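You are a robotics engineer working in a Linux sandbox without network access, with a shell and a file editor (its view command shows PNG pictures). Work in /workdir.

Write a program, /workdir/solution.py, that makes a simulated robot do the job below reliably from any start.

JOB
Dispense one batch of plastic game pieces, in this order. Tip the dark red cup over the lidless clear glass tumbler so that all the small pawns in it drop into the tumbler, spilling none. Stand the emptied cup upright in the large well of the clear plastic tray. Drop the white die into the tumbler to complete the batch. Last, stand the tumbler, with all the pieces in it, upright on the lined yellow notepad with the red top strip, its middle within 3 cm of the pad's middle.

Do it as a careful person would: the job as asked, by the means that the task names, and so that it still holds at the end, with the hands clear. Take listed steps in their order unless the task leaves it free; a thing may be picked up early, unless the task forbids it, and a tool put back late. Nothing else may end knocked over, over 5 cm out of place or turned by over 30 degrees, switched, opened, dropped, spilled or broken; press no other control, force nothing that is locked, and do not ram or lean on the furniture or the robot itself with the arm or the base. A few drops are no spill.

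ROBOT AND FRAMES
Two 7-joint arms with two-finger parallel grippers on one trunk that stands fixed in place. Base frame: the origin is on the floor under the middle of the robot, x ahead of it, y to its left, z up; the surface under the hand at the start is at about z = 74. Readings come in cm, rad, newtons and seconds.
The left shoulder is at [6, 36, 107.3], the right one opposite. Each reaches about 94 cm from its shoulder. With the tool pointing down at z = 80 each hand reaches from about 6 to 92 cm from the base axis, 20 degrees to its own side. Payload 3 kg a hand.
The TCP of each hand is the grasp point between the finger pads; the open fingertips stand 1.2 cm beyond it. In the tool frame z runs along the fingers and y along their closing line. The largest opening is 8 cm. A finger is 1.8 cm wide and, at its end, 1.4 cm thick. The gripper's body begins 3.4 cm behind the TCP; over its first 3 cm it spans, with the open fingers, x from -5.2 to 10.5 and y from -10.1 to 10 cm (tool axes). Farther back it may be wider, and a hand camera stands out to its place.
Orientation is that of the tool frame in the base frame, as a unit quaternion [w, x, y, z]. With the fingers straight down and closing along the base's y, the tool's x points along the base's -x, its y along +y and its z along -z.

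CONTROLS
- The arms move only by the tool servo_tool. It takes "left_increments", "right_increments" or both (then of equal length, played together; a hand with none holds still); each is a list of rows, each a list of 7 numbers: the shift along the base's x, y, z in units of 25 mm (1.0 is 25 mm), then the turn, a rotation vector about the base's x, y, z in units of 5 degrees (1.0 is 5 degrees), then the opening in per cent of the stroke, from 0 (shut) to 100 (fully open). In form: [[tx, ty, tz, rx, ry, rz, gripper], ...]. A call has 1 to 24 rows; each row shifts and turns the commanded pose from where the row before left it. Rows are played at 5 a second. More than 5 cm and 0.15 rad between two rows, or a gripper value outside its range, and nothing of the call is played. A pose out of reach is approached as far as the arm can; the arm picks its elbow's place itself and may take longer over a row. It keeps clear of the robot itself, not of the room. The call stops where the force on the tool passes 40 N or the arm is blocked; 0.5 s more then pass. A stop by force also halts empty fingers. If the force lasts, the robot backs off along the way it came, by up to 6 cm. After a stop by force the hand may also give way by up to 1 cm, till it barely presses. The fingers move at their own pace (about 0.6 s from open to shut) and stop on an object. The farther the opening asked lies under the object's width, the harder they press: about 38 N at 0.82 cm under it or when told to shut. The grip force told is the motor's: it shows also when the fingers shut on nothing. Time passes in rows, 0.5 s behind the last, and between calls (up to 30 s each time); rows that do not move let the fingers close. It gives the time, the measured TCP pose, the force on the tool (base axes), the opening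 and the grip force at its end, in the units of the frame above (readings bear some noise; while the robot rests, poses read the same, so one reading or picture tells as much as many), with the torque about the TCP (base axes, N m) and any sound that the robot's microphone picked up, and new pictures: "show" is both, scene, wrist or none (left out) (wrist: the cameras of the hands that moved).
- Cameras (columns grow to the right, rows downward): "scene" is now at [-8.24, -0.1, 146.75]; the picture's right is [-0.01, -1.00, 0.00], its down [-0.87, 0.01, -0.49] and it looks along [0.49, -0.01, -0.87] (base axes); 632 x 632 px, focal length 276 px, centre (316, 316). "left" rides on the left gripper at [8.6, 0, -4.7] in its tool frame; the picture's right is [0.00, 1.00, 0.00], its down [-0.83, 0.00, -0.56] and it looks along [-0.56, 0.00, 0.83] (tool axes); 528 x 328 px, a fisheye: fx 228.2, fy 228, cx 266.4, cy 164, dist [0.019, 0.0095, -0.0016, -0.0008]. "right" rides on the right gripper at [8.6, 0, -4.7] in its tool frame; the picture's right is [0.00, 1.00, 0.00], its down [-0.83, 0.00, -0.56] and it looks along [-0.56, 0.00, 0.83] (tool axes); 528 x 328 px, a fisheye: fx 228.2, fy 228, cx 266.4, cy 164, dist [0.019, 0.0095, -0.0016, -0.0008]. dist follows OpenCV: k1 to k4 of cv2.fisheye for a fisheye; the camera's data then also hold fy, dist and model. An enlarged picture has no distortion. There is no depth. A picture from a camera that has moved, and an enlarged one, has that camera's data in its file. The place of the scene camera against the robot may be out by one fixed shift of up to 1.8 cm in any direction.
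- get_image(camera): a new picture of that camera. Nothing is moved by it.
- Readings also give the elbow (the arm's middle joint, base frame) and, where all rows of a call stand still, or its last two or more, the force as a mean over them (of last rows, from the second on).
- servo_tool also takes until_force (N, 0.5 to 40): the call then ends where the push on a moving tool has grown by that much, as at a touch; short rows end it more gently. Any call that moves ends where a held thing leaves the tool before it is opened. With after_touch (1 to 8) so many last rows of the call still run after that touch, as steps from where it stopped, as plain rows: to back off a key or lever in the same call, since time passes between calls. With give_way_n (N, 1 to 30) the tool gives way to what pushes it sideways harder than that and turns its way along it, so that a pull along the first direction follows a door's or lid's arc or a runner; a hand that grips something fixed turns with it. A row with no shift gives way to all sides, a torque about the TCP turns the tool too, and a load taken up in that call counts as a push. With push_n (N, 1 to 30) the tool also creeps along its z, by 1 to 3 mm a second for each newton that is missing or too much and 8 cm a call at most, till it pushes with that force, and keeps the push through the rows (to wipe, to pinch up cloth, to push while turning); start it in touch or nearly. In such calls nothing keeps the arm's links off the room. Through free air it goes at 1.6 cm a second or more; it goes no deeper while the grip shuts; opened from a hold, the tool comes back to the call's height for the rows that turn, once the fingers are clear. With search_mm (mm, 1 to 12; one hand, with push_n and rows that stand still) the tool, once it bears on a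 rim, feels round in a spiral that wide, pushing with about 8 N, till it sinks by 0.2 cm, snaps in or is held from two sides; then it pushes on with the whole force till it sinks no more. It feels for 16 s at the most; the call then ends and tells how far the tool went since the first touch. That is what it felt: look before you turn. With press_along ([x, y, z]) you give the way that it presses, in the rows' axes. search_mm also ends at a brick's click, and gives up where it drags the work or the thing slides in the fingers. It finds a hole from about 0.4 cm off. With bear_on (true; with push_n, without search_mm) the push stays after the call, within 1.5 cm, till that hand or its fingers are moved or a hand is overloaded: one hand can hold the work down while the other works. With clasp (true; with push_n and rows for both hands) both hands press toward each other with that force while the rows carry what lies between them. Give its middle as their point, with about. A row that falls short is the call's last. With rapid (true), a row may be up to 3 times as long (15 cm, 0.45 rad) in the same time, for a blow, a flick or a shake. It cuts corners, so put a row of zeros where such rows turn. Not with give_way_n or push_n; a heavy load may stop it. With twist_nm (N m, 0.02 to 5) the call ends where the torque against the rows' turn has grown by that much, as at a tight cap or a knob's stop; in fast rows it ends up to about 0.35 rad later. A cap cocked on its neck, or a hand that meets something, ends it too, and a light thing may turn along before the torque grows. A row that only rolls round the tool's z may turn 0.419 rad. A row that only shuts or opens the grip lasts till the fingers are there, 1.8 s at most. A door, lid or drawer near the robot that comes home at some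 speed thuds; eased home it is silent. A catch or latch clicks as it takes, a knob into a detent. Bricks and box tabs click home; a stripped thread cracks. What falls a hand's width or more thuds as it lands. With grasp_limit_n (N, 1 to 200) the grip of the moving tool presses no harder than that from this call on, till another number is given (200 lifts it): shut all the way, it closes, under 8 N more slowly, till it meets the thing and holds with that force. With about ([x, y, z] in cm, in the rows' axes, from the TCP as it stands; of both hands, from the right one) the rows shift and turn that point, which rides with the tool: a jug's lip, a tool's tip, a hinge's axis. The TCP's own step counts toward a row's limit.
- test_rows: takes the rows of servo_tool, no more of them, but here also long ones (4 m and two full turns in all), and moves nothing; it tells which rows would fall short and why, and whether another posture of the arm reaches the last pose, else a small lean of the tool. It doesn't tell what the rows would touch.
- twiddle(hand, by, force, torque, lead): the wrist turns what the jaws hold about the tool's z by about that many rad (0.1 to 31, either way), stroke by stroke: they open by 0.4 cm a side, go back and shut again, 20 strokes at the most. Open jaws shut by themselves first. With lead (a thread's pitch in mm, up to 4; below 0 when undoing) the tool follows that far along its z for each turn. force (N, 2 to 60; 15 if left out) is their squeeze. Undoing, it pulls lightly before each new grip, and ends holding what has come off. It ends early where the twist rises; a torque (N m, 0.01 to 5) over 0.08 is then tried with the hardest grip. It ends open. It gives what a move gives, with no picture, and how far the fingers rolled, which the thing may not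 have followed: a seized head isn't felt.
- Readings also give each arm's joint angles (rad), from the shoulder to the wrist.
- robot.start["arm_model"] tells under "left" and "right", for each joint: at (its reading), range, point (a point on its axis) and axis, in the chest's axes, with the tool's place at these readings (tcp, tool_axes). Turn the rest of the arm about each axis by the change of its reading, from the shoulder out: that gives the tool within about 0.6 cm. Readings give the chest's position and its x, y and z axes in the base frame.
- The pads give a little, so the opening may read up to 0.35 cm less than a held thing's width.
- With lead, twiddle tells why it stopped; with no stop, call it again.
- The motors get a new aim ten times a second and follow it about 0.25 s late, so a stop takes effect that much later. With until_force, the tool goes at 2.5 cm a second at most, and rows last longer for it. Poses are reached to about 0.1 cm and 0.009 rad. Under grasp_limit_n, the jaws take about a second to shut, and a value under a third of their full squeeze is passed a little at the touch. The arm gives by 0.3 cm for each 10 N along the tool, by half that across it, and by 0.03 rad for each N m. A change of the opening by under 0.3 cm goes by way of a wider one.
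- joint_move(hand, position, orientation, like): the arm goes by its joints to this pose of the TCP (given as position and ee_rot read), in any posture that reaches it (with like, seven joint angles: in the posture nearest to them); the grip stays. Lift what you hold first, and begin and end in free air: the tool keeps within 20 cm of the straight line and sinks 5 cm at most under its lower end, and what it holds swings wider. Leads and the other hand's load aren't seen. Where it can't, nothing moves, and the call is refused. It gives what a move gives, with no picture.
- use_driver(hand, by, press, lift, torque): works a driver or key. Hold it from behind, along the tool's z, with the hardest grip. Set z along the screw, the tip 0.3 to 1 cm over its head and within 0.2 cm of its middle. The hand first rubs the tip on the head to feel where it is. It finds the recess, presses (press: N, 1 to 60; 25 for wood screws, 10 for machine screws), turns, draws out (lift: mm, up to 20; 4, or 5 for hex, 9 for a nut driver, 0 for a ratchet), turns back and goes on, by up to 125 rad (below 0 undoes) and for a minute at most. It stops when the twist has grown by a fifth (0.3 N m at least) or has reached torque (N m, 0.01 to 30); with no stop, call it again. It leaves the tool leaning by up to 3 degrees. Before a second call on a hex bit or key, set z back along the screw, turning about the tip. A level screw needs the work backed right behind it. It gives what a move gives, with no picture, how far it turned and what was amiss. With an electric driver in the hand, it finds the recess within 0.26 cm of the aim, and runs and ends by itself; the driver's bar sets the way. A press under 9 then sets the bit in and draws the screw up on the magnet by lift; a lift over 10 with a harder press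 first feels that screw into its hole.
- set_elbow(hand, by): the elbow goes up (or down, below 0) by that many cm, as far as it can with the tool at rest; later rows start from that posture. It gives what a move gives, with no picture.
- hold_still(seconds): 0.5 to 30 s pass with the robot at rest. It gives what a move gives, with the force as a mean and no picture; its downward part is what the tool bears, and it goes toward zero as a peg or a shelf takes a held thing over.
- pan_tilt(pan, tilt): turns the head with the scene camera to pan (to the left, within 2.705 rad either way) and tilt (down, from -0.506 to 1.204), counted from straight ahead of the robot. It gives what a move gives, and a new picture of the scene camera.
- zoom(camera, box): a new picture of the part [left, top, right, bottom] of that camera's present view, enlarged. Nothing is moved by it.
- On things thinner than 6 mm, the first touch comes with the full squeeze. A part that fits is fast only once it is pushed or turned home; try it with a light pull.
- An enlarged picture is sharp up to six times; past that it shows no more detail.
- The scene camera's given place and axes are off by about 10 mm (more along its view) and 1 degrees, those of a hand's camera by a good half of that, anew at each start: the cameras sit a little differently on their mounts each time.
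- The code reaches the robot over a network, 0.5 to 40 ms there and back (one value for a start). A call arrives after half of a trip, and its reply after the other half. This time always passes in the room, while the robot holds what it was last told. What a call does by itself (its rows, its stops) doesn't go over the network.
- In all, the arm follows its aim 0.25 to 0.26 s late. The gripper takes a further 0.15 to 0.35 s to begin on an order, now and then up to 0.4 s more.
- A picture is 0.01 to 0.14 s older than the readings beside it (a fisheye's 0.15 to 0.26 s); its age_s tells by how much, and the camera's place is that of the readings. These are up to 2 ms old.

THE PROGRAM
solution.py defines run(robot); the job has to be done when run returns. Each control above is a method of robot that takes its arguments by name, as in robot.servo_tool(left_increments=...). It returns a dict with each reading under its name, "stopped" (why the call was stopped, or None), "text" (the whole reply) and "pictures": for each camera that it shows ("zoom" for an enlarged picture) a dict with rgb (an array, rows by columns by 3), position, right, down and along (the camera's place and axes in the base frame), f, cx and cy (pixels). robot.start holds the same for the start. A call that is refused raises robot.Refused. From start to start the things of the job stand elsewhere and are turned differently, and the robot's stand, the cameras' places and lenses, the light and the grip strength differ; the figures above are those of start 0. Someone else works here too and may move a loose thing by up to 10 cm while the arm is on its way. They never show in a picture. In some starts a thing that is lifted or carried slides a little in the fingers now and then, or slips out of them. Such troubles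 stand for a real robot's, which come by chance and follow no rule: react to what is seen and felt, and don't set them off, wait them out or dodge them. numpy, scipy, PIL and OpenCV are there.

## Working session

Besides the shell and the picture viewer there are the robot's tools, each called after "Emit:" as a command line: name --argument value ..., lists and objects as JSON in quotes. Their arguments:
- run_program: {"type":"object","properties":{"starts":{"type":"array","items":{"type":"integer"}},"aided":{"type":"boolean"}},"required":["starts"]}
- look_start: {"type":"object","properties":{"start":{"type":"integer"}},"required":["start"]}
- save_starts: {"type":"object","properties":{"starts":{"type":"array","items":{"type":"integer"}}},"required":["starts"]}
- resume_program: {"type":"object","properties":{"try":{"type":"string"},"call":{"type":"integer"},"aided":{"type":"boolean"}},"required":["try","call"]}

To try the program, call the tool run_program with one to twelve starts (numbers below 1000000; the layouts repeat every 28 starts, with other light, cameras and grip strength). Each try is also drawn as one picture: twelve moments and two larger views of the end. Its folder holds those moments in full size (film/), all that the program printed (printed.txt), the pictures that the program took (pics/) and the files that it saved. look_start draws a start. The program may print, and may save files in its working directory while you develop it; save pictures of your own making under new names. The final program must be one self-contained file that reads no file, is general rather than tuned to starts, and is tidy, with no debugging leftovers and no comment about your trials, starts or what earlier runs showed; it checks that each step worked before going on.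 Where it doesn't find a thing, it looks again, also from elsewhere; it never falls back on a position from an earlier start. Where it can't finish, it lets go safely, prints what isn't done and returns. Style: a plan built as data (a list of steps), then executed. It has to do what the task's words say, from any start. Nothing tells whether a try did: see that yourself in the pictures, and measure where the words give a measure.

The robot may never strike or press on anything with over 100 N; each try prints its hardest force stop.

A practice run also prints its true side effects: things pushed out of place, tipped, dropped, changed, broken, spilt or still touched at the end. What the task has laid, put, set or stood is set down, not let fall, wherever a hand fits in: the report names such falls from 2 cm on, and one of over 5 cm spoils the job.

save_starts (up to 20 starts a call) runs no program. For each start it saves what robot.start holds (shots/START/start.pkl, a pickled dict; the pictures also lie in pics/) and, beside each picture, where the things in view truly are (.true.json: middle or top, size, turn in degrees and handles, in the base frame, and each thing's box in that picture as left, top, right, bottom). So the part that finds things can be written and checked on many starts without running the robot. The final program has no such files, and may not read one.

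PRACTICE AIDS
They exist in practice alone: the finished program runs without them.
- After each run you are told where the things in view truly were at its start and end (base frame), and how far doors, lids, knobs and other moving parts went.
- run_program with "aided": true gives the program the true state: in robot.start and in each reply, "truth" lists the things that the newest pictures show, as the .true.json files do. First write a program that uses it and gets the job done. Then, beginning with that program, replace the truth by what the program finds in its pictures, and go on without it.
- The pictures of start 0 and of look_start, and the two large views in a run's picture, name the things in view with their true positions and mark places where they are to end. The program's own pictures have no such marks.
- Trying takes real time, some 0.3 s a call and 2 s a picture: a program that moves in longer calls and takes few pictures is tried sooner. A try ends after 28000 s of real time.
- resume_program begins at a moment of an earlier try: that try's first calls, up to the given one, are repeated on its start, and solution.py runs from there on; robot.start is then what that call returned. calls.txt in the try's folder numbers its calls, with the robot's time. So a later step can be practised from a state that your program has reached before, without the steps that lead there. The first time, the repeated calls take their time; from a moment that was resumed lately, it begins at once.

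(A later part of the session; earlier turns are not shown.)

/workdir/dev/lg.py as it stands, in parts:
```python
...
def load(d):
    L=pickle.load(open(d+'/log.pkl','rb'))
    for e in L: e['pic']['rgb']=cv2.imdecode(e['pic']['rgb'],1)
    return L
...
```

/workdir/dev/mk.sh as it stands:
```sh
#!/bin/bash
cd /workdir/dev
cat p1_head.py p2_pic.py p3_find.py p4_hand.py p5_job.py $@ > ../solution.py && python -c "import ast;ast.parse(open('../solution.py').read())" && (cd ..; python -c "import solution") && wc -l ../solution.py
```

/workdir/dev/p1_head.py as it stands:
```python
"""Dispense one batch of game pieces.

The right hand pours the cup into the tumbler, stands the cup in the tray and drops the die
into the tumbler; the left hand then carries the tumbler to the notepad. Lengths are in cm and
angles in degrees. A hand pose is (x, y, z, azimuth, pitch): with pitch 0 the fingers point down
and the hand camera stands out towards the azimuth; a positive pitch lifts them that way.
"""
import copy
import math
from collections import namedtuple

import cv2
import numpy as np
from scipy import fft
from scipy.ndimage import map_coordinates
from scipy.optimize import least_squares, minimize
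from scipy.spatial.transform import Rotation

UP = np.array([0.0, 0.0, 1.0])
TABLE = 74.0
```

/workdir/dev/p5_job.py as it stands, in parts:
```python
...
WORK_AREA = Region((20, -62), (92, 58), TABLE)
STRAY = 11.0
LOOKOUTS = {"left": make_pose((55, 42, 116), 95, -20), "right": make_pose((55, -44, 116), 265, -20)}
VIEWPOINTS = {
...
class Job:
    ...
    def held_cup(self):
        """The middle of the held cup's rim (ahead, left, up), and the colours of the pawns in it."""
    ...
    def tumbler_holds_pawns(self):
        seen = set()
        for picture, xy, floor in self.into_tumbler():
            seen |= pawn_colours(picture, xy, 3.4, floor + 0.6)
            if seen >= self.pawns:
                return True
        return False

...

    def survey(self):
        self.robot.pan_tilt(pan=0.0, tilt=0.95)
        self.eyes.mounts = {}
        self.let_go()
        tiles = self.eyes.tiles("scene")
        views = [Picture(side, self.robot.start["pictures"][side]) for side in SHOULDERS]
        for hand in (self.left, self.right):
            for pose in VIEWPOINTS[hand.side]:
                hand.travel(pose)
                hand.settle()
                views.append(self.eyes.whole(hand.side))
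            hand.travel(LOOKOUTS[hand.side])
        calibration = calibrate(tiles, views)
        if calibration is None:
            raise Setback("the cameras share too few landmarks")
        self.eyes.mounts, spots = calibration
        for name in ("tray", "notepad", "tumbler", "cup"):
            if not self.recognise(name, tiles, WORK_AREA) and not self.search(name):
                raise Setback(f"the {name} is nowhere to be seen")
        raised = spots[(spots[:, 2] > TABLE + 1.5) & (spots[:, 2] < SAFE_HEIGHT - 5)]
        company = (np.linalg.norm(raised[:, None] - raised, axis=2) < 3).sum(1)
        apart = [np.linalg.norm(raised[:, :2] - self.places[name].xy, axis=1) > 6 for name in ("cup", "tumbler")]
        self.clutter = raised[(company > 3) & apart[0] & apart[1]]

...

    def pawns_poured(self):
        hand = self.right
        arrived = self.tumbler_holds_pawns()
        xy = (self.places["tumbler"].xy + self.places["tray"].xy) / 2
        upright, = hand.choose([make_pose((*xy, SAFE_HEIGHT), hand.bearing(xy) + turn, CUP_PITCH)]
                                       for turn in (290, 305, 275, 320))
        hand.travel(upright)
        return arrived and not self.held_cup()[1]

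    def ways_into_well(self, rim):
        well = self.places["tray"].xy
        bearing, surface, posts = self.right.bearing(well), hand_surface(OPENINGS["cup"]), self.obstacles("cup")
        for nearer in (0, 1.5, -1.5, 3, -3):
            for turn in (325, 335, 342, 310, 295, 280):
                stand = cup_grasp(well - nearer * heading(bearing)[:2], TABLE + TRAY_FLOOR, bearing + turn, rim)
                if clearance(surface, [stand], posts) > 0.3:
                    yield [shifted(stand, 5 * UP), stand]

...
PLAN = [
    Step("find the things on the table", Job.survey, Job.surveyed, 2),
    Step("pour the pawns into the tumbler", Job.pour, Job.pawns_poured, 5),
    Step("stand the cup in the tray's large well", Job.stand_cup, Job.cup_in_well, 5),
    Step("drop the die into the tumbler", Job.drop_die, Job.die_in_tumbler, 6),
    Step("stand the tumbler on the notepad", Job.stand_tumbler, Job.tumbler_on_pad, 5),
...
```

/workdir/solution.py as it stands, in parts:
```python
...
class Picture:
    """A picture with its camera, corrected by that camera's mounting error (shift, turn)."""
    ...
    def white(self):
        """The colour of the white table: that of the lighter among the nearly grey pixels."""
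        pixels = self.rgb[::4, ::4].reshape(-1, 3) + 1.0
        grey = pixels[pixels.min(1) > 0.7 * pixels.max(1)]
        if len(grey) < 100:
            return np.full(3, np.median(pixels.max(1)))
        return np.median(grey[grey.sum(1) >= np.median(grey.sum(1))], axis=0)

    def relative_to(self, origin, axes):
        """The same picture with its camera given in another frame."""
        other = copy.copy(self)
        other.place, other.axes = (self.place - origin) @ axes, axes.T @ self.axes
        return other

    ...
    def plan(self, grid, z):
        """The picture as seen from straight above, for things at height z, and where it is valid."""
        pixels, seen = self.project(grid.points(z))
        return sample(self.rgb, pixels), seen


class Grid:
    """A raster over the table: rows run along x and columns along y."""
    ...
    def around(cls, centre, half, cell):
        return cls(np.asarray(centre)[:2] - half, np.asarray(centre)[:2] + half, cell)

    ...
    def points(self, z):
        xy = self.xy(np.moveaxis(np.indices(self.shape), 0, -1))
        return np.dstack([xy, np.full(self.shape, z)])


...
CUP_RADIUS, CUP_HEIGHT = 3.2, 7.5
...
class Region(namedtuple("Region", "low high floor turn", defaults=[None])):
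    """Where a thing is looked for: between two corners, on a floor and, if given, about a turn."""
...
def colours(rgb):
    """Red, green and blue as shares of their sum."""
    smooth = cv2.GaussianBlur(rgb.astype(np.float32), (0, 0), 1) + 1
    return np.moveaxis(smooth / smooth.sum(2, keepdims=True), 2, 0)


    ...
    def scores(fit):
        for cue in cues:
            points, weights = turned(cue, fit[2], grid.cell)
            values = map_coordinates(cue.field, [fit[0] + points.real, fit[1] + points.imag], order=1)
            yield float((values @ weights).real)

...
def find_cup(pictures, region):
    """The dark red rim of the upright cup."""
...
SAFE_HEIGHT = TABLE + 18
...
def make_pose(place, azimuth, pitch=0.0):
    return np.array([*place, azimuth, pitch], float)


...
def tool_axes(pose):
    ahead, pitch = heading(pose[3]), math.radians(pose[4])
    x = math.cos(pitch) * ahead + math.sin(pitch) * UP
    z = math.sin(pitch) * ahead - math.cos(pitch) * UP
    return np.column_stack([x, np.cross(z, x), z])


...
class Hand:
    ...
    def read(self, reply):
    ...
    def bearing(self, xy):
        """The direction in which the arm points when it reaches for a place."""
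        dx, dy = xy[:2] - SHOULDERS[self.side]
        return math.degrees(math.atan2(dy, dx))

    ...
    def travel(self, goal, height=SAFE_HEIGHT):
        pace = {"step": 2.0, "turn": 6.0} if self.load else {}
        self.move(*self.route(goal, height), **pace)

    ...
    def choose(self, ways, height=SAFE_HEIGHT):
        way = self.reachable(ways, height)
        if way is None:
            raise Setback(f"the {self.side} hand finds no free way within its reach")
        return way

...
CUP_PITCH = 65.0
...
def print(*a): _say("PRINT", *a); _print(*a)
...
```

Emit:
run_program --starts '[118,120,121,122,123,124,125,126,127,3041,58213,740099]'

```text
start 118: the program ran to its end; ended at 253 s after 181 calls; force stops 0; side effects: none; picture: runs/023_start118/film.png
truly, at the start (base frame, cm): dice cup middle [47.0, -12.0, 77.8], turned -90.0 degrees; tumbler middle [40.1, -1.2, 78.6], turned -170.0 degrees; green pawn middle [45.9, -11.7, 74.9], turned -18.0 degrees; yellow pawn middle [47.1, -11.0, 74.9], turned -95.0 degrees; red pawn middle [48.1, -11.8, 74.9], turned 1.0 degrees; large tray well top [79.0, 1.9, 74.3], turned -85.0 degrees; die middle [56.2, -29.0, 74.6], turned -108.0 degrees; notepad middle [37.1, 37.5, 74.4], turned -174.0 degrees; game box lid middle [74.9, -23.4, 77.7], turned to -0.0 degrees (shut 0.0, open 150.0)
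truly, at the end (base frame, cm): dice cup middle [79.2, 2.1, 78.2], turned 132.0 degrees; tumbler middle [37.2, 37.6, 79.4], turned -169.0 degrees; green pawn middle [36.3, 36.3, 76.5], turned -65.0 degrees; yellow pawn middle [37.0, 35.1, 76.5], turned -72.0 degrees; red pawn middle [35.5, 38.1, 76.5], turned -176.0 degrees; large tray well top [79.0, 1.9, 74.3], turned -85.0 degrees; die middle [39.5, 37.5, 76.6], turned -33.0 degrees; notepad middle [37.1, 37.5, 74.4], turned -174.0 degrees; sponge middle [67.0, 50.0, 75.6]
truly, parts that move: game box lid turns from 0 (shut) to 150 (open) degrees: -0 at the start, -0 to -0 on the way, -0 at the end; dial turns from 0 (shut) to 355 (open) degrees: 0 at the start, 0 to 0 on the way, 0 at the end
The batch is dispensed.

start 120: the program ran to its end; ended at 247 s after 186 calls; force stops 0; side effects: none; picture: runs/023_start120/film.png
truly, at the start (base frame, cm): dice cup middle [37.0, -12.0, 77.8], turned -90.0 degrees; tumbler middle [32.5, 3.7, 78.6], turned 71.0 degrees; green pawn middle [35.9, -11.7, 74.9], turned -18.0 degrees; yellow pawn middle [37.1, -11.0, 74.9], turned -95.0 degrees; red pawn middle [38.1, -11.8, 74.9], turned 1.0 degrees; large tray well top [69.0, 1.9, 74.3], turned -85.0 degrees; die middle [30.2, -6.4, 74.6], turned -73.0 degrees; notepad middle [41.7, 22.9, 74.4], turned -67.0 degrees; jar lid middle [81.0, 23.0, 84.4], turned -90.0 degrees; game box lid middle [64.9, -23.4, 77.7], turned to -0.0 degrees (shut 0.0, open 150.0); token jar middle [81.0, 23.0, 79.4], turned -90.0 degrees; game box middle [65.5, -23.5, 75.8], turned -97.0 degrees; sponge middle [57.0, 50.0, 75.6]; pencil middle [80.0, 39.0, 74.4], turned -6.0 degrees; clear game tray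 middle [64.0, 1.5, 75.3], turned -85.0 degrees
truly, at the end (base frame, cm): dice cup middle [69.0, 2.0, 78.2], turned 128.0 degrees; tumbler middle [42.0, 23.2, 79.4], turned 73.0 degrees; green pawn middle [40.0, 24.0, 76.5], turned -58.0 degrees; yellow pawn middle [42.6, 24.0, 76.5], turned -135.0 degrees; red pawn middle [40.1, 21.6, 76.5], turned -131.0 degrees; large tray well top [69.0, 1.9, 74.3], turned -85.0 degrees; die middle [41.1, 23.0, 76.6], turned 161.0 degrees; notepad middle [41.7, 22.9, 74.4], turned -67.0 degrees; sponge middle [57.0, 50.0, 75.6]; game box lid middle [64.9, -23.4, 77.7], turned to -0.0 degrees (shut 0.0, open 150.0); jar lid middle [81.0, 23.0, 84.4], turned -90.0 degrees
truly, parts that move: game box lid turns from 0 (shut) to 150 (open) degrees: -0 at the start, -0 to -0 on the way, -0 at the end; dial turns from 0 (shut) to 355 (open) degrees: 0 at the start, 0 to 0 on the way, 0 at the end
The batch is dispensed.

start 121: the program ran to its end; ended at 253 s after 183 calls; force stops 0; side effects: none; picture: runs/023_start121/film.png
truly, at the start (base frame, cm): dice cup middle [42.0, -12.0, 77.8], turned -90.0 degrees; tumbler middle [33.4, 14.2, 78.6], turned 13.0 degrees; green pawn middle [40.9, -11.7, 74.9], turned -18.0 degrees; yellow pawn middle [42.1, -11.0, 74.9], turned -95.0 degrees; red pawn middle [43.1, -11.8, 74.9], turned 1.0 degrees; large tray well top [74.0, 1.9, 74.3], turned -85.0 degrees; die middle [44.6, -25.8, 74.6], turned -99.0 degrees; notepad middle [44.1, 32.2, 74.4], turned 139.0 degrees; sponge middle [62.0, 50.0, 75.6]; jar lid middle [86.0, 23.0, 84.4], turned -90.0 degrees
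truly, at the end (base frame, cm): dice cup middle [74.1, 2.0, 78.2], turned 130.0 degrees; tumbler middle [44.1, 32.6, 79.4], turned 13.0 degrees; green pawn middle [43.1, 30.3, 76.5], turned 58.0 degrees; yellow pawn middle [44.6, 33.9, 76.5], turned -4.0 degrees; red pawn middle [42.1, 33.3, 76.5], turned -104.0 degrees; large tray well top [74.0, 1.9, 74.3], turned -85.0 degrees; die middle [45.7, 31.0, 76.6], turned -144.0 degrees; notepad middle [44.1, 32.2, 74.4], turned 139.0 degrees; sponge middle [62.0, 50.0, 75.6]
truly, parts that move: game box lid turns from 0 (shut) to 150 (open) degrees: -0 at the start, -0 to -0 on the way, -0 at the end; dial turns from 0 (shut) to 355 (open) degrees: 0 at the start, 0 to 0 on the way, 0 at the end
The batch is dispensed.

start 122: the program ran to its end; ended at 256 s after 184 calls; force stops 0; side effects: none; picture: runs/023_start122/film.png
truly, at the start (base frame, cm): dice cup middle [42.0, -7.0, 77.8], turned -90.0 degrees; tumbler middle [32.3, 4.3, 78.6], turned 81.0 degrees; green pawn middle [40.9, -6.7, 74.9], turned -18.0 degrees; yellow pawn middle [42.1, -6.0, 74.9], turned -95.0 degrees; red pawn middle [43.1, -6.8, 74.9], turned 1.0 degrees; large tray well top [74.0, 6.9, 74.3], turned -85.0 degrees; die middle [50.0, -1.3, 74.6], turned -98.0 degrees; notepad middle [35.3, 26.5, 74.4], turned 45.0 degrees; game box lid middle [69.9, -18.4, 77.7], turned to -0.0 degrees (shut 0.0, open 150.0)
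truly, at the end (base frame, cm): dice cup middle [74.1, 7.0, 78.2], turned 128.0 degrees; tumbler middle [35.4, 27.0, 79.4], turned 80.0 degrees; green pawn middle [33.6, 26.1, 76.5], turned -178.0 degrees; yellow pawn middle [35.1, 28.7, 76.5], turned 149.0 degrees; red pawn middle [33.4, 28.4, 76.5], turned 134.0 degrees; large tray well top [74.0, 6.9, 74.3], turned -85.0 degrees; die middle [36.9, 26.5, 76.6], turned -113.0 degrees; notepad middle [35.3, 26.5, 74.4], turned 45.0 degrees; sponge middle [62.0, 55.0, 75.6]
truly, parts that move: game box lid turns from 0 (shut) to 150 (open) degrees: -0 at the start, -0 to -0 on the way, -0 at the end; dial turns from 0 (shut) to 355 (open) degrees: 0 at the start, 0 to 0 on the way, 0 at the end
The batch is dispensed.

start 123: the program ran to its end; ended at 251 s after 182 calls; force stops 0; side effects: none; picture: runs/023_start123/film.png
truly, at the start (base frame, cm): dice cup middle [47.0, -7.0, 77.8], turned -90.0 degrees; tumbler middle [37.2, -9.9, 78.6], turned 152.0 degrees; green pawn middle [45.9, -6.7, 74.9], turned -18.0 degrees; large tray well top [79.0, 6.9, 74.3], turned -85.0 degrees; die middle [44.9, -19.9, 74.6], turned 61.0 degrees; notepad middle [46.2, 25.2, 74.4], turned -72.0 degrees; clear game tray middle [74.0, 6.5, 75.3], turned -85.0 degrees
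truly, at the end (base frame, cm): dice cup middle [78.9, 6.9, 78.2], turned 109.0 degrees; tumbler middle [46.6, 25.6, 79.4], turned 153.0 degrees; green pawn middle [46.8, 23.7, 76.5], turned 46.0 degrees; yellow pawn middle [47.2, 26.3, 76.5], turned -8.0 degrees; red pawn middle [44.8, 24.5, 76.5], turned -5.0 degrees; large tray well top [79.0, 6.9, 74.3], turned -85.0 degrees; die middle [45.5, 27.4, 76.6], turned 24.0 degrees; notepad middle [46.2, 25.2, 74.4], turned -72.0 degrees; sponge middle [67.0, 55.0, 75.6]
truly, parts that move: game box lid turns from 0 (shut) to 150 (open) degrees: -0 at the start, -0 to -0 on the way, -0 at the end; dial turns from 0 (shut) to 355 (open) degrees: 0 at the start, 0 to 0 on the way, 0 at the end
The batch is dispensed.

start 124: the program ran to its end; ended at 246 s after 180 calls; force stops 0; side effects: none; picture: runs/023_start124/film.png
truly, at the start (base frame, cm): dice cup middle [37.0, -12.0, 77.8], turned -90.0 degrees; tumbler middle [29.3, 2.3, 78.6], turned -72.0 degrees; green pawn middle [35.9, -11.7, 74.9], turned -18.0 degrees; yellow pawn middle [37.1, -11.0, 74.9], turned -95.0 degrees; red pawn middle [38.1, -11.8, 74.9], turned 1.0 degrees; large tray well top [69.0, 1.9, 74.3], turned -85.0 degrees; die middle [25.9, -11.0, 74.6], turned -141.0 degrees; notepad middle [43.0, 22.5, 74.4], turned 15.0 degrees; jar lid middle [81.0, 23.0, 84.4], turned -90.0 degrees; game box lid middle [64.9, -23.4, 77.7], turned to -0.0 degrees (shut 0.0, open 150.0); game box middle [65.5, -23.5, 75.8], turned -97.0 degrees; token jar middle [81.0, 23.0, 79.4], turned -90.0 degrees; clear game tray middle [64.0, 1.5, 75.3], turned -85.0 degrees
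truly, at the end (base frame, cm): dice cup middle [69.0, 2.1, 78.2], turned 128.0 degrees; tumbler middle [43.2, 22.9, 79.4], turned -73.0 degrees; green pawn middle [43.7, 25.0, 76.5], turned -135.0 degrees; yellow pawn middle [42.1, 20.9, 77.0], turned 88.0 degrees; red pawn middle [41.4, 22.0, 76.5], turned -167.0 degrees; large tray well top [69.0, 1.9, 74.3], turned -85.0 degrees; die middle [42.6, 24.1, 76.6], turned 90.0 degrees; notepad middle [43.0, 22.5, 74.4], turned 15.0 degrees; sponge middle [57.0, 50.0, 75.6]; game box lid middle [64.9, -23.4, 77.7], turned to -0.0 degrees (shut 0.0, open 150.0); jar lid middle [81.0, 23.0, 84.4], turned -90.0 degrees
truly, parts that move: game box lid turns from 0 (shut) to 150 (open) degrees: -0 at the start, -0 to -0 on the way, -0 at the end; dial turns from 0 (shut) to 355 (open) degrees: 0 at the start, 0 to 0 on the way, 0 at the end
The batch is dispensed.

start 125: the program ran to its end; ended at 253 s after 185 calls; force stops 0; side effects: none; picture: runs/023_start125/film.png
truly, at the start (base frame, cm): dice cup middle [47.0, -7.0, 77.8], turned -90.0 degrees; tumbler middle [44.1, 11.3, 78.6], turned 111.0 degrees; green pawn middle [45.9, -6.7, 74.9], turned -18.0 degrees; yellow pawn middle [47.1, -6.0, 74.9], turned -95.0 degrees; red pawn middle [48.1, -6.8, 74.9], turned 1.0 degrees; large tray well top [79.0, 6.9, 74.3], turned -85.0 degrees; die middle [53.4, -34.7, 74.6], turned -61.0 degrees; notepad middle [57.8, 33.4, 74.4], turned 134.0 degrees; game box lid middle [74.9, -18.4, 77.7], turned to -0.0 degrees (shut 0.0, open 150.0)
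truly, at the end (base frame, cm): dice cup middle [79.2, 7.0, 78.2], turned 130.0 degrees; tumbler middle [57.8, 33.6, 79.4], turned 112.0 degrees; green pawn middle [56.5, 34.6, 76.5], turned 174.0 degrees; yellow pawn middle [57.6, 34.4, 76.5], turned -157.0 degrees; red pawn middle [55.9, 32.0, 76.5], turned 33.0 degrees; large tray well top [79.0, 6.9, 74.3], turned -85.0 degrees; die middle [57.8, 31.5, 76.6], turned -55.0 degrees; notepad middle [57.8, 33.4, 74.4], turned 134.0 degrees; sponge middle [67.0, 55.0, 75.6]
truly, parts that move: game box lid turns from 0 (shut) to 150 (open) degrees: -0 at the start, -0 to -0 on the way, -0 at the end; dial turns from 0 (shut) to 355 (open) degrees: 0 at the start, 0 to 0 on the way, 0 at the end
The batch is dispensed.

start 126: the program ran to its end; ended at 250 s after 179 calls; force stops 0; side effects: none; picture: runs/023_start126/film.png
truly, at the start (base frame, cm): dice cup middle [42.0, -17.0, 77.8], turned -90.0 degrees; tumbler middle [33.3, 5.5, 78.6], turned -73.0 degrees; green pawn middle [40.9, -16.7, 74.9], turned -18.0 degrees; yellow pawn middle [42.1, -16.0, 74.9], turned -95.0 degrees; red pawn middle [43.1, -16.8, 74.9], turned 1.0 degrees; large tray well top [74.0, -3.1, 74.3], turned -85.0 degrees; die middle [30.4, -20.6, 74.6], turned -138.0 degrees; notepad middle [48.7, 22.5, 74.4], turned -120.0 degrees; jar lid middle [86.0, 18.0, 84.4], turned -90.0 degrees
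truly, at the end (base frame, cm): dice cup middle [73.9, -3.0, 78.2], turned 133.0 degrees; tumbler middle [49.1, 22.7, 79.4], turned -73.0 degrees; green pawn middle [51.1, 23.9, 76.5], turned -145.0 degrees; yellow pawn middle [49.7, 24.0, 76.5], turned 27.0 degrees; red pawn middle [48.6, 21.4, 76.5], turned 36.0 degrees; large tray well top [74.0, -3.1, 74.3], turned -85.0 degrees; die middle [48.8, 23.4, 76.6], turned -131.0 degrees; notepad middle [48.7, 22.5, 74.4], turned -120.0 degrees; sponge middle [62.0, 45.0, 75.6]; game box lid middle [69.9, -28.4, 77.7], turned to -0.0 degrees (shut 0.0, open 150.0)
truly, parts that move: game box lid turns from 0 (shut) to 150 (open) degrees: -0 at the start, -0 to -0 on the way, -0 at the end; dial turns from 0 (shut) to 355 (open) degrees: 0 at the start, 0 to 0 on the way, 0 at the end
The batch is dispensed.

start 127: the program ran to its end; ended at 255 s after 183 calls; force stops 0; side effects: none; picture: runs/023_start127/film.png
truly, at the start (base frame, cm): dice cup middle [42.0, -12.0, 77.8], turned -90.0 degrees; tumbler middle [35.9, -1.0, 78.6], turned -168.0 degrees; green pawn middle [40.9, -11.7, 74.9], turned -18.0 degrees; yellow pawn middle [42.1, -11.0, 74.9], turned -95.0 degrees; red pawn middle [43.1, -11.8, 74.9], turned 1.0 degrees; large tray well top [74.0, 1.9, 74.3], turned -85.0 degrees; die middle [51.9, -42.4, 74.6], turned -153.0 degrees; notepad middle [42.1, 25.6, 74.4], turned -151.0 degrees; game box lid middle [69.9, -23.4, 77.7], turned to -0.0 degrees (shut 0.0, open 150.0); jar lid middle [86.0, 23.0, 84.4], turned -90.0 degrees
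truly, at the end (base frame, cm): dice cup middle [74.0, 2.0, 78.2], turned 131.0 degrees; tumbler middle [42.3, 25.9, 79.4], turned -168.0 degrees; green pawn middle [42.7, 26.8, 76.5], turned -12.0 degrees; yellow pawn middle [41.3, 25.1, 76.5], turned 104.0 degrees; red pawn middle [44.5, 26.6, 76.5], turned -131.0 degrees; large tray well top [74.0, 1.9, 74.3], turned -85.0 degrees; die middle [41.6, 23.8, 76.6], turned -45.0 degrees; notepad middle [42.1, 25.6, 74.4], turned -151.0 degrees; sponge middle [62.0, 50.0, 75.6]
truly, parts that move: game box lid turns from 0 (shut) to 150 (open) degrees: -0 at the start, -0 to -0 on the way, -0 at the end; dial turns from 0 (shut) to 355 (open) degrees: 0 at the start, 0 to 0 on the way, 0 at the end
The batch is dispensed.

start 3041: the program ran to its end; ended at 251 s after 177 calls; force stops 0; side effects: none; picture: runs/023_start3041/film.png
truly, at the start (base frame, cm): dice cup middle [42.0, -7.0, 77.8], turned -90.0 degrees; tumbler middle [32.0, -5.0, 78.6], turned 143.0 degrees; green pawn middle [40.9, -6.7, 74.9], turned -18.0 degrees; yellow pawn middle [42.1, -6.0, 74.9], turned -95.0 degrees; large tray well top [74.0, 6.9, 74.3], turned -85.0 degrees; die middle [32.0, -14.4, 74.6], turned 5.0 degrees; notepad middle [47.1, 8.4, 74.4], turned -7.0 degrees; game box lid middle [69.9, -18.4, 77.7], turned to -0.0 degrees (shut 0.0, open 150.0); jar lid middle [86.0, 28.0, 84.4], turned -90.0 degrees; clear game tray middle [69.0, 6.5, 75.3], turned -85.0 degrees; game box middle [70.5, -18.5, 75.8], turned -97.0 degrees; token jar middle [86.0, 28.0, 79.4], turned -90.0 degrees
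truly, at the end (base frame, cm): dice cup middle [74.2, 7.1, 78.2], turned 136.0 degrees; tumbler middle [47.5, 8.7, 79.4], turned 144.0 degrees; green pawn middle [46.3, 6.5, 76.5], turned -104.0 degrees; yellow pawn middle [48.1, 7.6, 76.5], turned 16.0 degrees; red pawn middle [47.8, 10.2, 76.5], turned 131.0 degrees; large tray well top [74.0, 6.9, 74.3], turned -85.0 degrees; die middle [47.0, 9.5, 76.6], turned 146.0 degrees; notepad middle [47.1, 8.4, 74.4], turned -7.0 degrees; sponge middle [62.0, 55.0, 75.6]
truly, parts that move: game box lid turns from 0 (shut) to 150 (open) degrees: -0 at the start, -0 to -0 on the way, -0 at the end; dial turns from 0 (shut) to 355 (open) degrees: 0 at the start, 0 to 0 on the way, 0 at the end
The batch is dispensed.

start 58213: the program ran to its end; ended at 257 s after 181 calls; force stops 0; side effects: none; picture: runs/023_start58213/film.png
truly, at the start (base frame, cm): dice cup middle [42.0, -17.0, 77.8], turned -90.0 degrees; tumbler middle [45.3, 5.7, 78.6], turned 163.0 degrees; green pawn middle [40.9, -16.7, 74.9], turned -18.0 degrees; yellow pawn middle [42.1, -16.0, 74.9], turned -95.0 degrees; red pawn middle [43.1, -16.8, 74.9], turned 1.0 degrees; large tray well top [74.0, -3.1, 74.3], turned -85.0 degrees; die middle [39.2, -43.0, 74.6], turned -1.0 degrees; notepad middle [42.9, 23.2, 74.4], turned 157.0 degrees; jar lid middle [86.0, 18.0, 84.4], turned -90.0 degrees; token jar middle [86.0, 18.0, 79.4], turned -90.0 degrees; clear game tray middle [69.0, -3.5, 75.3], turned -85.0 degrees; game box lid middle [69.9, -28.4, 77.7], turned to -0.0 degrees (shut 0.0, open 150.0)
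truly, at the end (base frame, cm): dice cup middle [73.9, -2.9, 78.2], turned 150.0 degrees; tumbler middle [43.1, 23.4, 79.4], turned 164.0 degrees; green pawn middle [41.1, 24.3, 76.5], turned 168.0 degrees; yellow pawn middle [44.2, 24.7, 76.5], turned -171.0 degrees; red pawn middle [41.4, 21.5, 76.5], turned -152.0 degrees; large tray well top [74.0, -3.1, 74.3], turned -85.0 degrees; die middle [42.8, 25.7, 76.6], turned -158.0 degrees; notepad middle [42.9, 23.2, 74.4], turned 157.0 degrees; sponge middle [62.0, 45.0, 75.6]; game box lid middle [69.9, -28.4, 77.7], turned to -0.0 degrees (shut 0.0, open 150.0)
truly, parts that move: game box lid turns from 0 (shut) to 150 (open) degrees: -0 at the start, -0 to -0 on the way, -0 at the end; dial turns from 0 (shut) to 355 (open) degrees: 0 at the start, 0 to 0 on the way, 0 at the end
The batch is dispensed.

start 740099: the program ran to its end; ended at 248 s after 183 calls; force stops 0; side effects: none; picture: runs/023_start740099/film.png
truly, at the start (base frame, cm): dice cup middle [47.0, -17.0, 77.8], turned -90.0 degrees; tumbler middle [43.9, -2.0, 78.6], turned 166.0 degrees; green pawn middle [45.9, -16.7, 74.9], turned -18.0 degrees; yellow pawn middle [47.1, -16.0, 74.9], turned -95.0 degrees; red pawn middle [48.1, -16.8, 74.9], turned 1.0 degrees; large tray well top [79.0, -3.1, 74.3], turned -85.0 degrees; die middle [43.8, -39.7, 74.6], turned -133.0 degrees; notepad middle [50.4, 35.2, 74.4], turned 24.0 degrees; game box lid middle [74.9, -28.4, 77.7], turned to -0.0 degrees (shut 0.0, open 150.0)
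truly, at the end (base frame, cm): dice cup middle [79.1, -2.9, 78.2], turned 135.0 degrees; tumbler middle [50.6, 35.3, 79.4], turned 169.0 degrees; green pawn middle [49.5, 33.1, 76.5], turned 77.0 degrees; yellow pawn middle [48.2, 35.0, 76.5], turned 0.0 degrees; red pawn middle [51.2, 37.6, 76.5], turned 85.0 degrees; large tray well top [79.0, -3.1, 74.3], turned -85.0 degrees; die middle [52.2, 36.3, 76.6], turned -110.0 degrees; notepad middle [50.4, 35.2, 74.4], turned 24.0 degrees; sponge middle [67.0, 45.0, 75.6]
truly, parts that move: game box lid turns from 0 (shut) to 150 (open) degrees: -0 at the start, -0 to -0 on the way, -0 at the end; dial turns from 0 (shut) to 355 (open) degrees: 0 at the start, 0 to 0 on the way, 0 at the end
The batch is dispensed.
```

```bash
cd /workdir/dev; python sm.py 023 | cut -c1-200; cp ../solution.py /workdir/dev/ok_023_with_log.py
```

```text
023_start118 rim 1.5 1.7 down 80.3 81.95 face 0.93 miss tum/r nr 0 search 1
023_start120 rim 1.5 1.5 down 80.32 81.93 face 0.93 miss nr 0 search 1
023_start121 rim 1.5 1.5 down 80.37 81.98 face 0.83 miss tum/r nr 0 search 1
023_start122 rim 1.5 1.7 down 80.31 82.02 face 0.75 0.91 miss tum/r nr 0 search 1
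023_start123 rim 1.5 1.9 down 80.1 81.9 face 0.7 0.87 miss nr 0 search 1
023_start124 rim 1.5 1.5 down 80.38 82.02 face 0.82 miss nr 0 search 1
023_start125 rim 1.7 1.7 down 80.23 81.94 face 0.76 miss tum/r nr 0 search 1
023_start126 rim 1.5 1.7 down 80.3 81.84 face 0.94 miss nr 0 search 1
023_start127 rim 1.7 1.7 down 80.28 81.86 face 0.71 0.85 miss tum/r nr 0 search 1
023_start3041 rim 1.5 2.5 down 79.47 81.92 face 0.81 miss nr 0 search 1
023_start58213 rim 1.5 2.5 down 79.56 81.96 face 0.92 miss tum/r nr 0 search 1
023_start740099 rim 1.7 1.7 down 80.23 81.99 face 0.92 miss nr 0 search 1
```

```bash
cd /workdir/dev; ./mk.sh; cat > emp.py <<'EOF'
import sys,glob,json,re; sys.path.insert(0,'/workdir')
from solution import *
M=np.column_stack([[0,1,0],[-0.83,0,-0.56],[-0.56,0,0.83]]); M=Rotation.from_matrix(M).as_matrix()
def areas(picture, middle, radius, z):
    grid = Grid.around(middle, radius, 0.08)
    rgb, seen = picture.plan(grid, z)
    red, green, blue = colours(rgb * picture.white.mean() / picture.white)
    lit = seen & (rgb.max(2) > 0.15 * picture.white.mean())
    lit &= np.linalg.norm(grid.points(z)[..., :2] - middle, axis=2) < radius
    masks = [(red > 0.45) & (red > 1.9 * green), (green > 0.42) & (green > 1.4 * red),(blue < 0.22) & (red < 1.5 * green) & (green < 1.25 * red)]
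    return [round((m & lit).sum() * grid.cell ** 2,2) for m in masks]
res=[]
for d in sorted(glob.glob('/workdir/runs/01[02]_*')+glob.glob('/workdir/runs/023_*')):
    for f in sorted(glob.glob(d+'/pics/*_right.json')):
        j=json.load(open(f)); j['rgb']=cv2.imread(f[:-4]+'png')[...,::-1]
        p=Picture('right',j); axes=p.axes@M.T; place=p.place-axes@np.array([8.6,0,-4.7])
        if abs(place[2]-92)<0.4 and abs(math.degrees(math.atan2(axes[2,0],-axes[2,2]))-65)<3:
            q=p.relative_to(place, axes@tool_axes(make_pose(np.zeros(3),0,CUP_PITCH)).T)
            fits=[(find_cup([q],Region((-1,-0.8),(2.5,0.8),up-CUP_HEIGHT)),up) for up in np.arange(0,5.5,0.2)]
            fo,up=max(fits,key=lambda x:x[0].scores[0])
            res.append((d[-12:],round(fo.scores[0],2),*areas(q,fo.xy,2.0,up-CUP_HEIGHT+0.8))); break
print(len(res), 'min fit', min(r[1] for r in res), 'max areas', np.max([r[2:] for r in res],0)); print([r for r in res if max(r[2:])>0.03])
EOF
python emp.py
```

```text
1149 ../solution.py
32 min fit 0.45 max areas [0. 0. 0.]
[]
```

```bash
cd /workdir/dev; python - <<'EOF'
s=open('p1_head.py').read()
old=s[s.index("The right hand pours"):s.index('"""\nimport copy')]
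new='''The job is the list PLAN at the end of the file; each step has an action and a check, and is tried
again if the check fails. The right hand pours the cup and stands it in the tray; the die and the
tumbler are taken by the hand that can reach them.

Lengths are in cm and angles in degrees. A hand pose is (x, y, z, azimuth, pitch): with pitch 0 the
fingers point down and the hand camera stands out towards the azimuth; a positive pitch lifts them
that way.
'''
open('p1_head.py','w').write(s.replace(old,new))

s=open('p5_job.py').read()
old=s[s.index("    def pawns_poured(self):"):s.index("    def ways_into_well(")]
new='''    def pawns_poured(self):
        """The pawns show in the tumbler, from above it or from farther off, and the righted cup is empty."""
        hand = self.right
        arrived = self.tumbler_holds_pawns()
        xy = (self.places["tumbler"].xy + self.places["tray"].xy) / 2
        ways = ([make_pose((*xy, SAFE_HEIGHT), hand.bearing(xy) + turn, CUP_PITCH)] for turn in (290, 305, 275, 320))
        hand.travel(hand.choose(ways)[0])
        _, left_in_cup = self.held_cup()
        return not left_in_cup and (arrived or self.tumbler_holds_pawns())

'''
s=s.replace(old,new)
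s=s.replace("STRAY = 11.0\n","STRAY = 11.0  # how far from its last place a thing is looked for first\n")
s=s.replace('''    def survey(self):
''','''    def survey(self):
        """Calibrates the cameras against each other, and notes the things and what else stands tall."""
''')
s=s.replace('''    def ways_into_well(self, rim):
''','''    def ways_into_well(self, rim):
        """Stands at or near the well's middle at which the hand keeps off the tray's walls."""
''')
open('p5_job.py','w').write(s)
EOF
./mk.sh; cd ..; awk 'length>120{print FILENAME": "FNR": "length}' solution.py; awk '{if(length>m)m=length}END{print "longest",m}' solution.py; python -m pyflakes solution.py 2>&1 | head; python - <<'EOF'
import ast,re
src=open('/workdir/solution.py').read(); t=ast.parse(src)
names=[n.name for n in ast.walk(t) if isinstance(n,(ast.FunctionDef,ast.ClassDef))]+[x.id for n in t.body if isinstance(n,ast.Assign) for tg in n.targets for x in ast.walk(tg) if isinstance(x,ast.Name)]
print('unused:',[n for n in names if len(re.findall(r'\b'+n+r'\b',src))<2])
print(re.findall(r'open\(|pickle|truth|start \d|trial|debug|imwrite',src))
EOF
grep -n "#" solution.py | grep -v -- "-----" | cut -c1-150
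```

```text
1155 ../solution.py
longest 117
python3.13: No module named pyflakes
unused: []
[]
435:# A fit is trusted if each score is above "sure". A weaker one, with scores that sum to "enough",
436:# can confirm a place that is known already, if it lies within the slack.
687:STRAY = 11.0  # how far from its last place a thing is looked for first
695:CUP_HOLD = np.array([0.65, 0.0, 1.6])  # the middle of the rim from the TCP: ahead, left, up
696:POUR = [(65, 3.0), (78, 1.8), (90, 1.0), (105, 0.7), (116, 0.6), (127, 0.6)]  # tilt, lip over the rim
697:GLASS_HOLD = 2.4  # how far under its rim the tumbler's wall is pinched
698:GLASS_LIFT = 3.6  # room for the tumbler to slide down to the fingertips without touching anything
```

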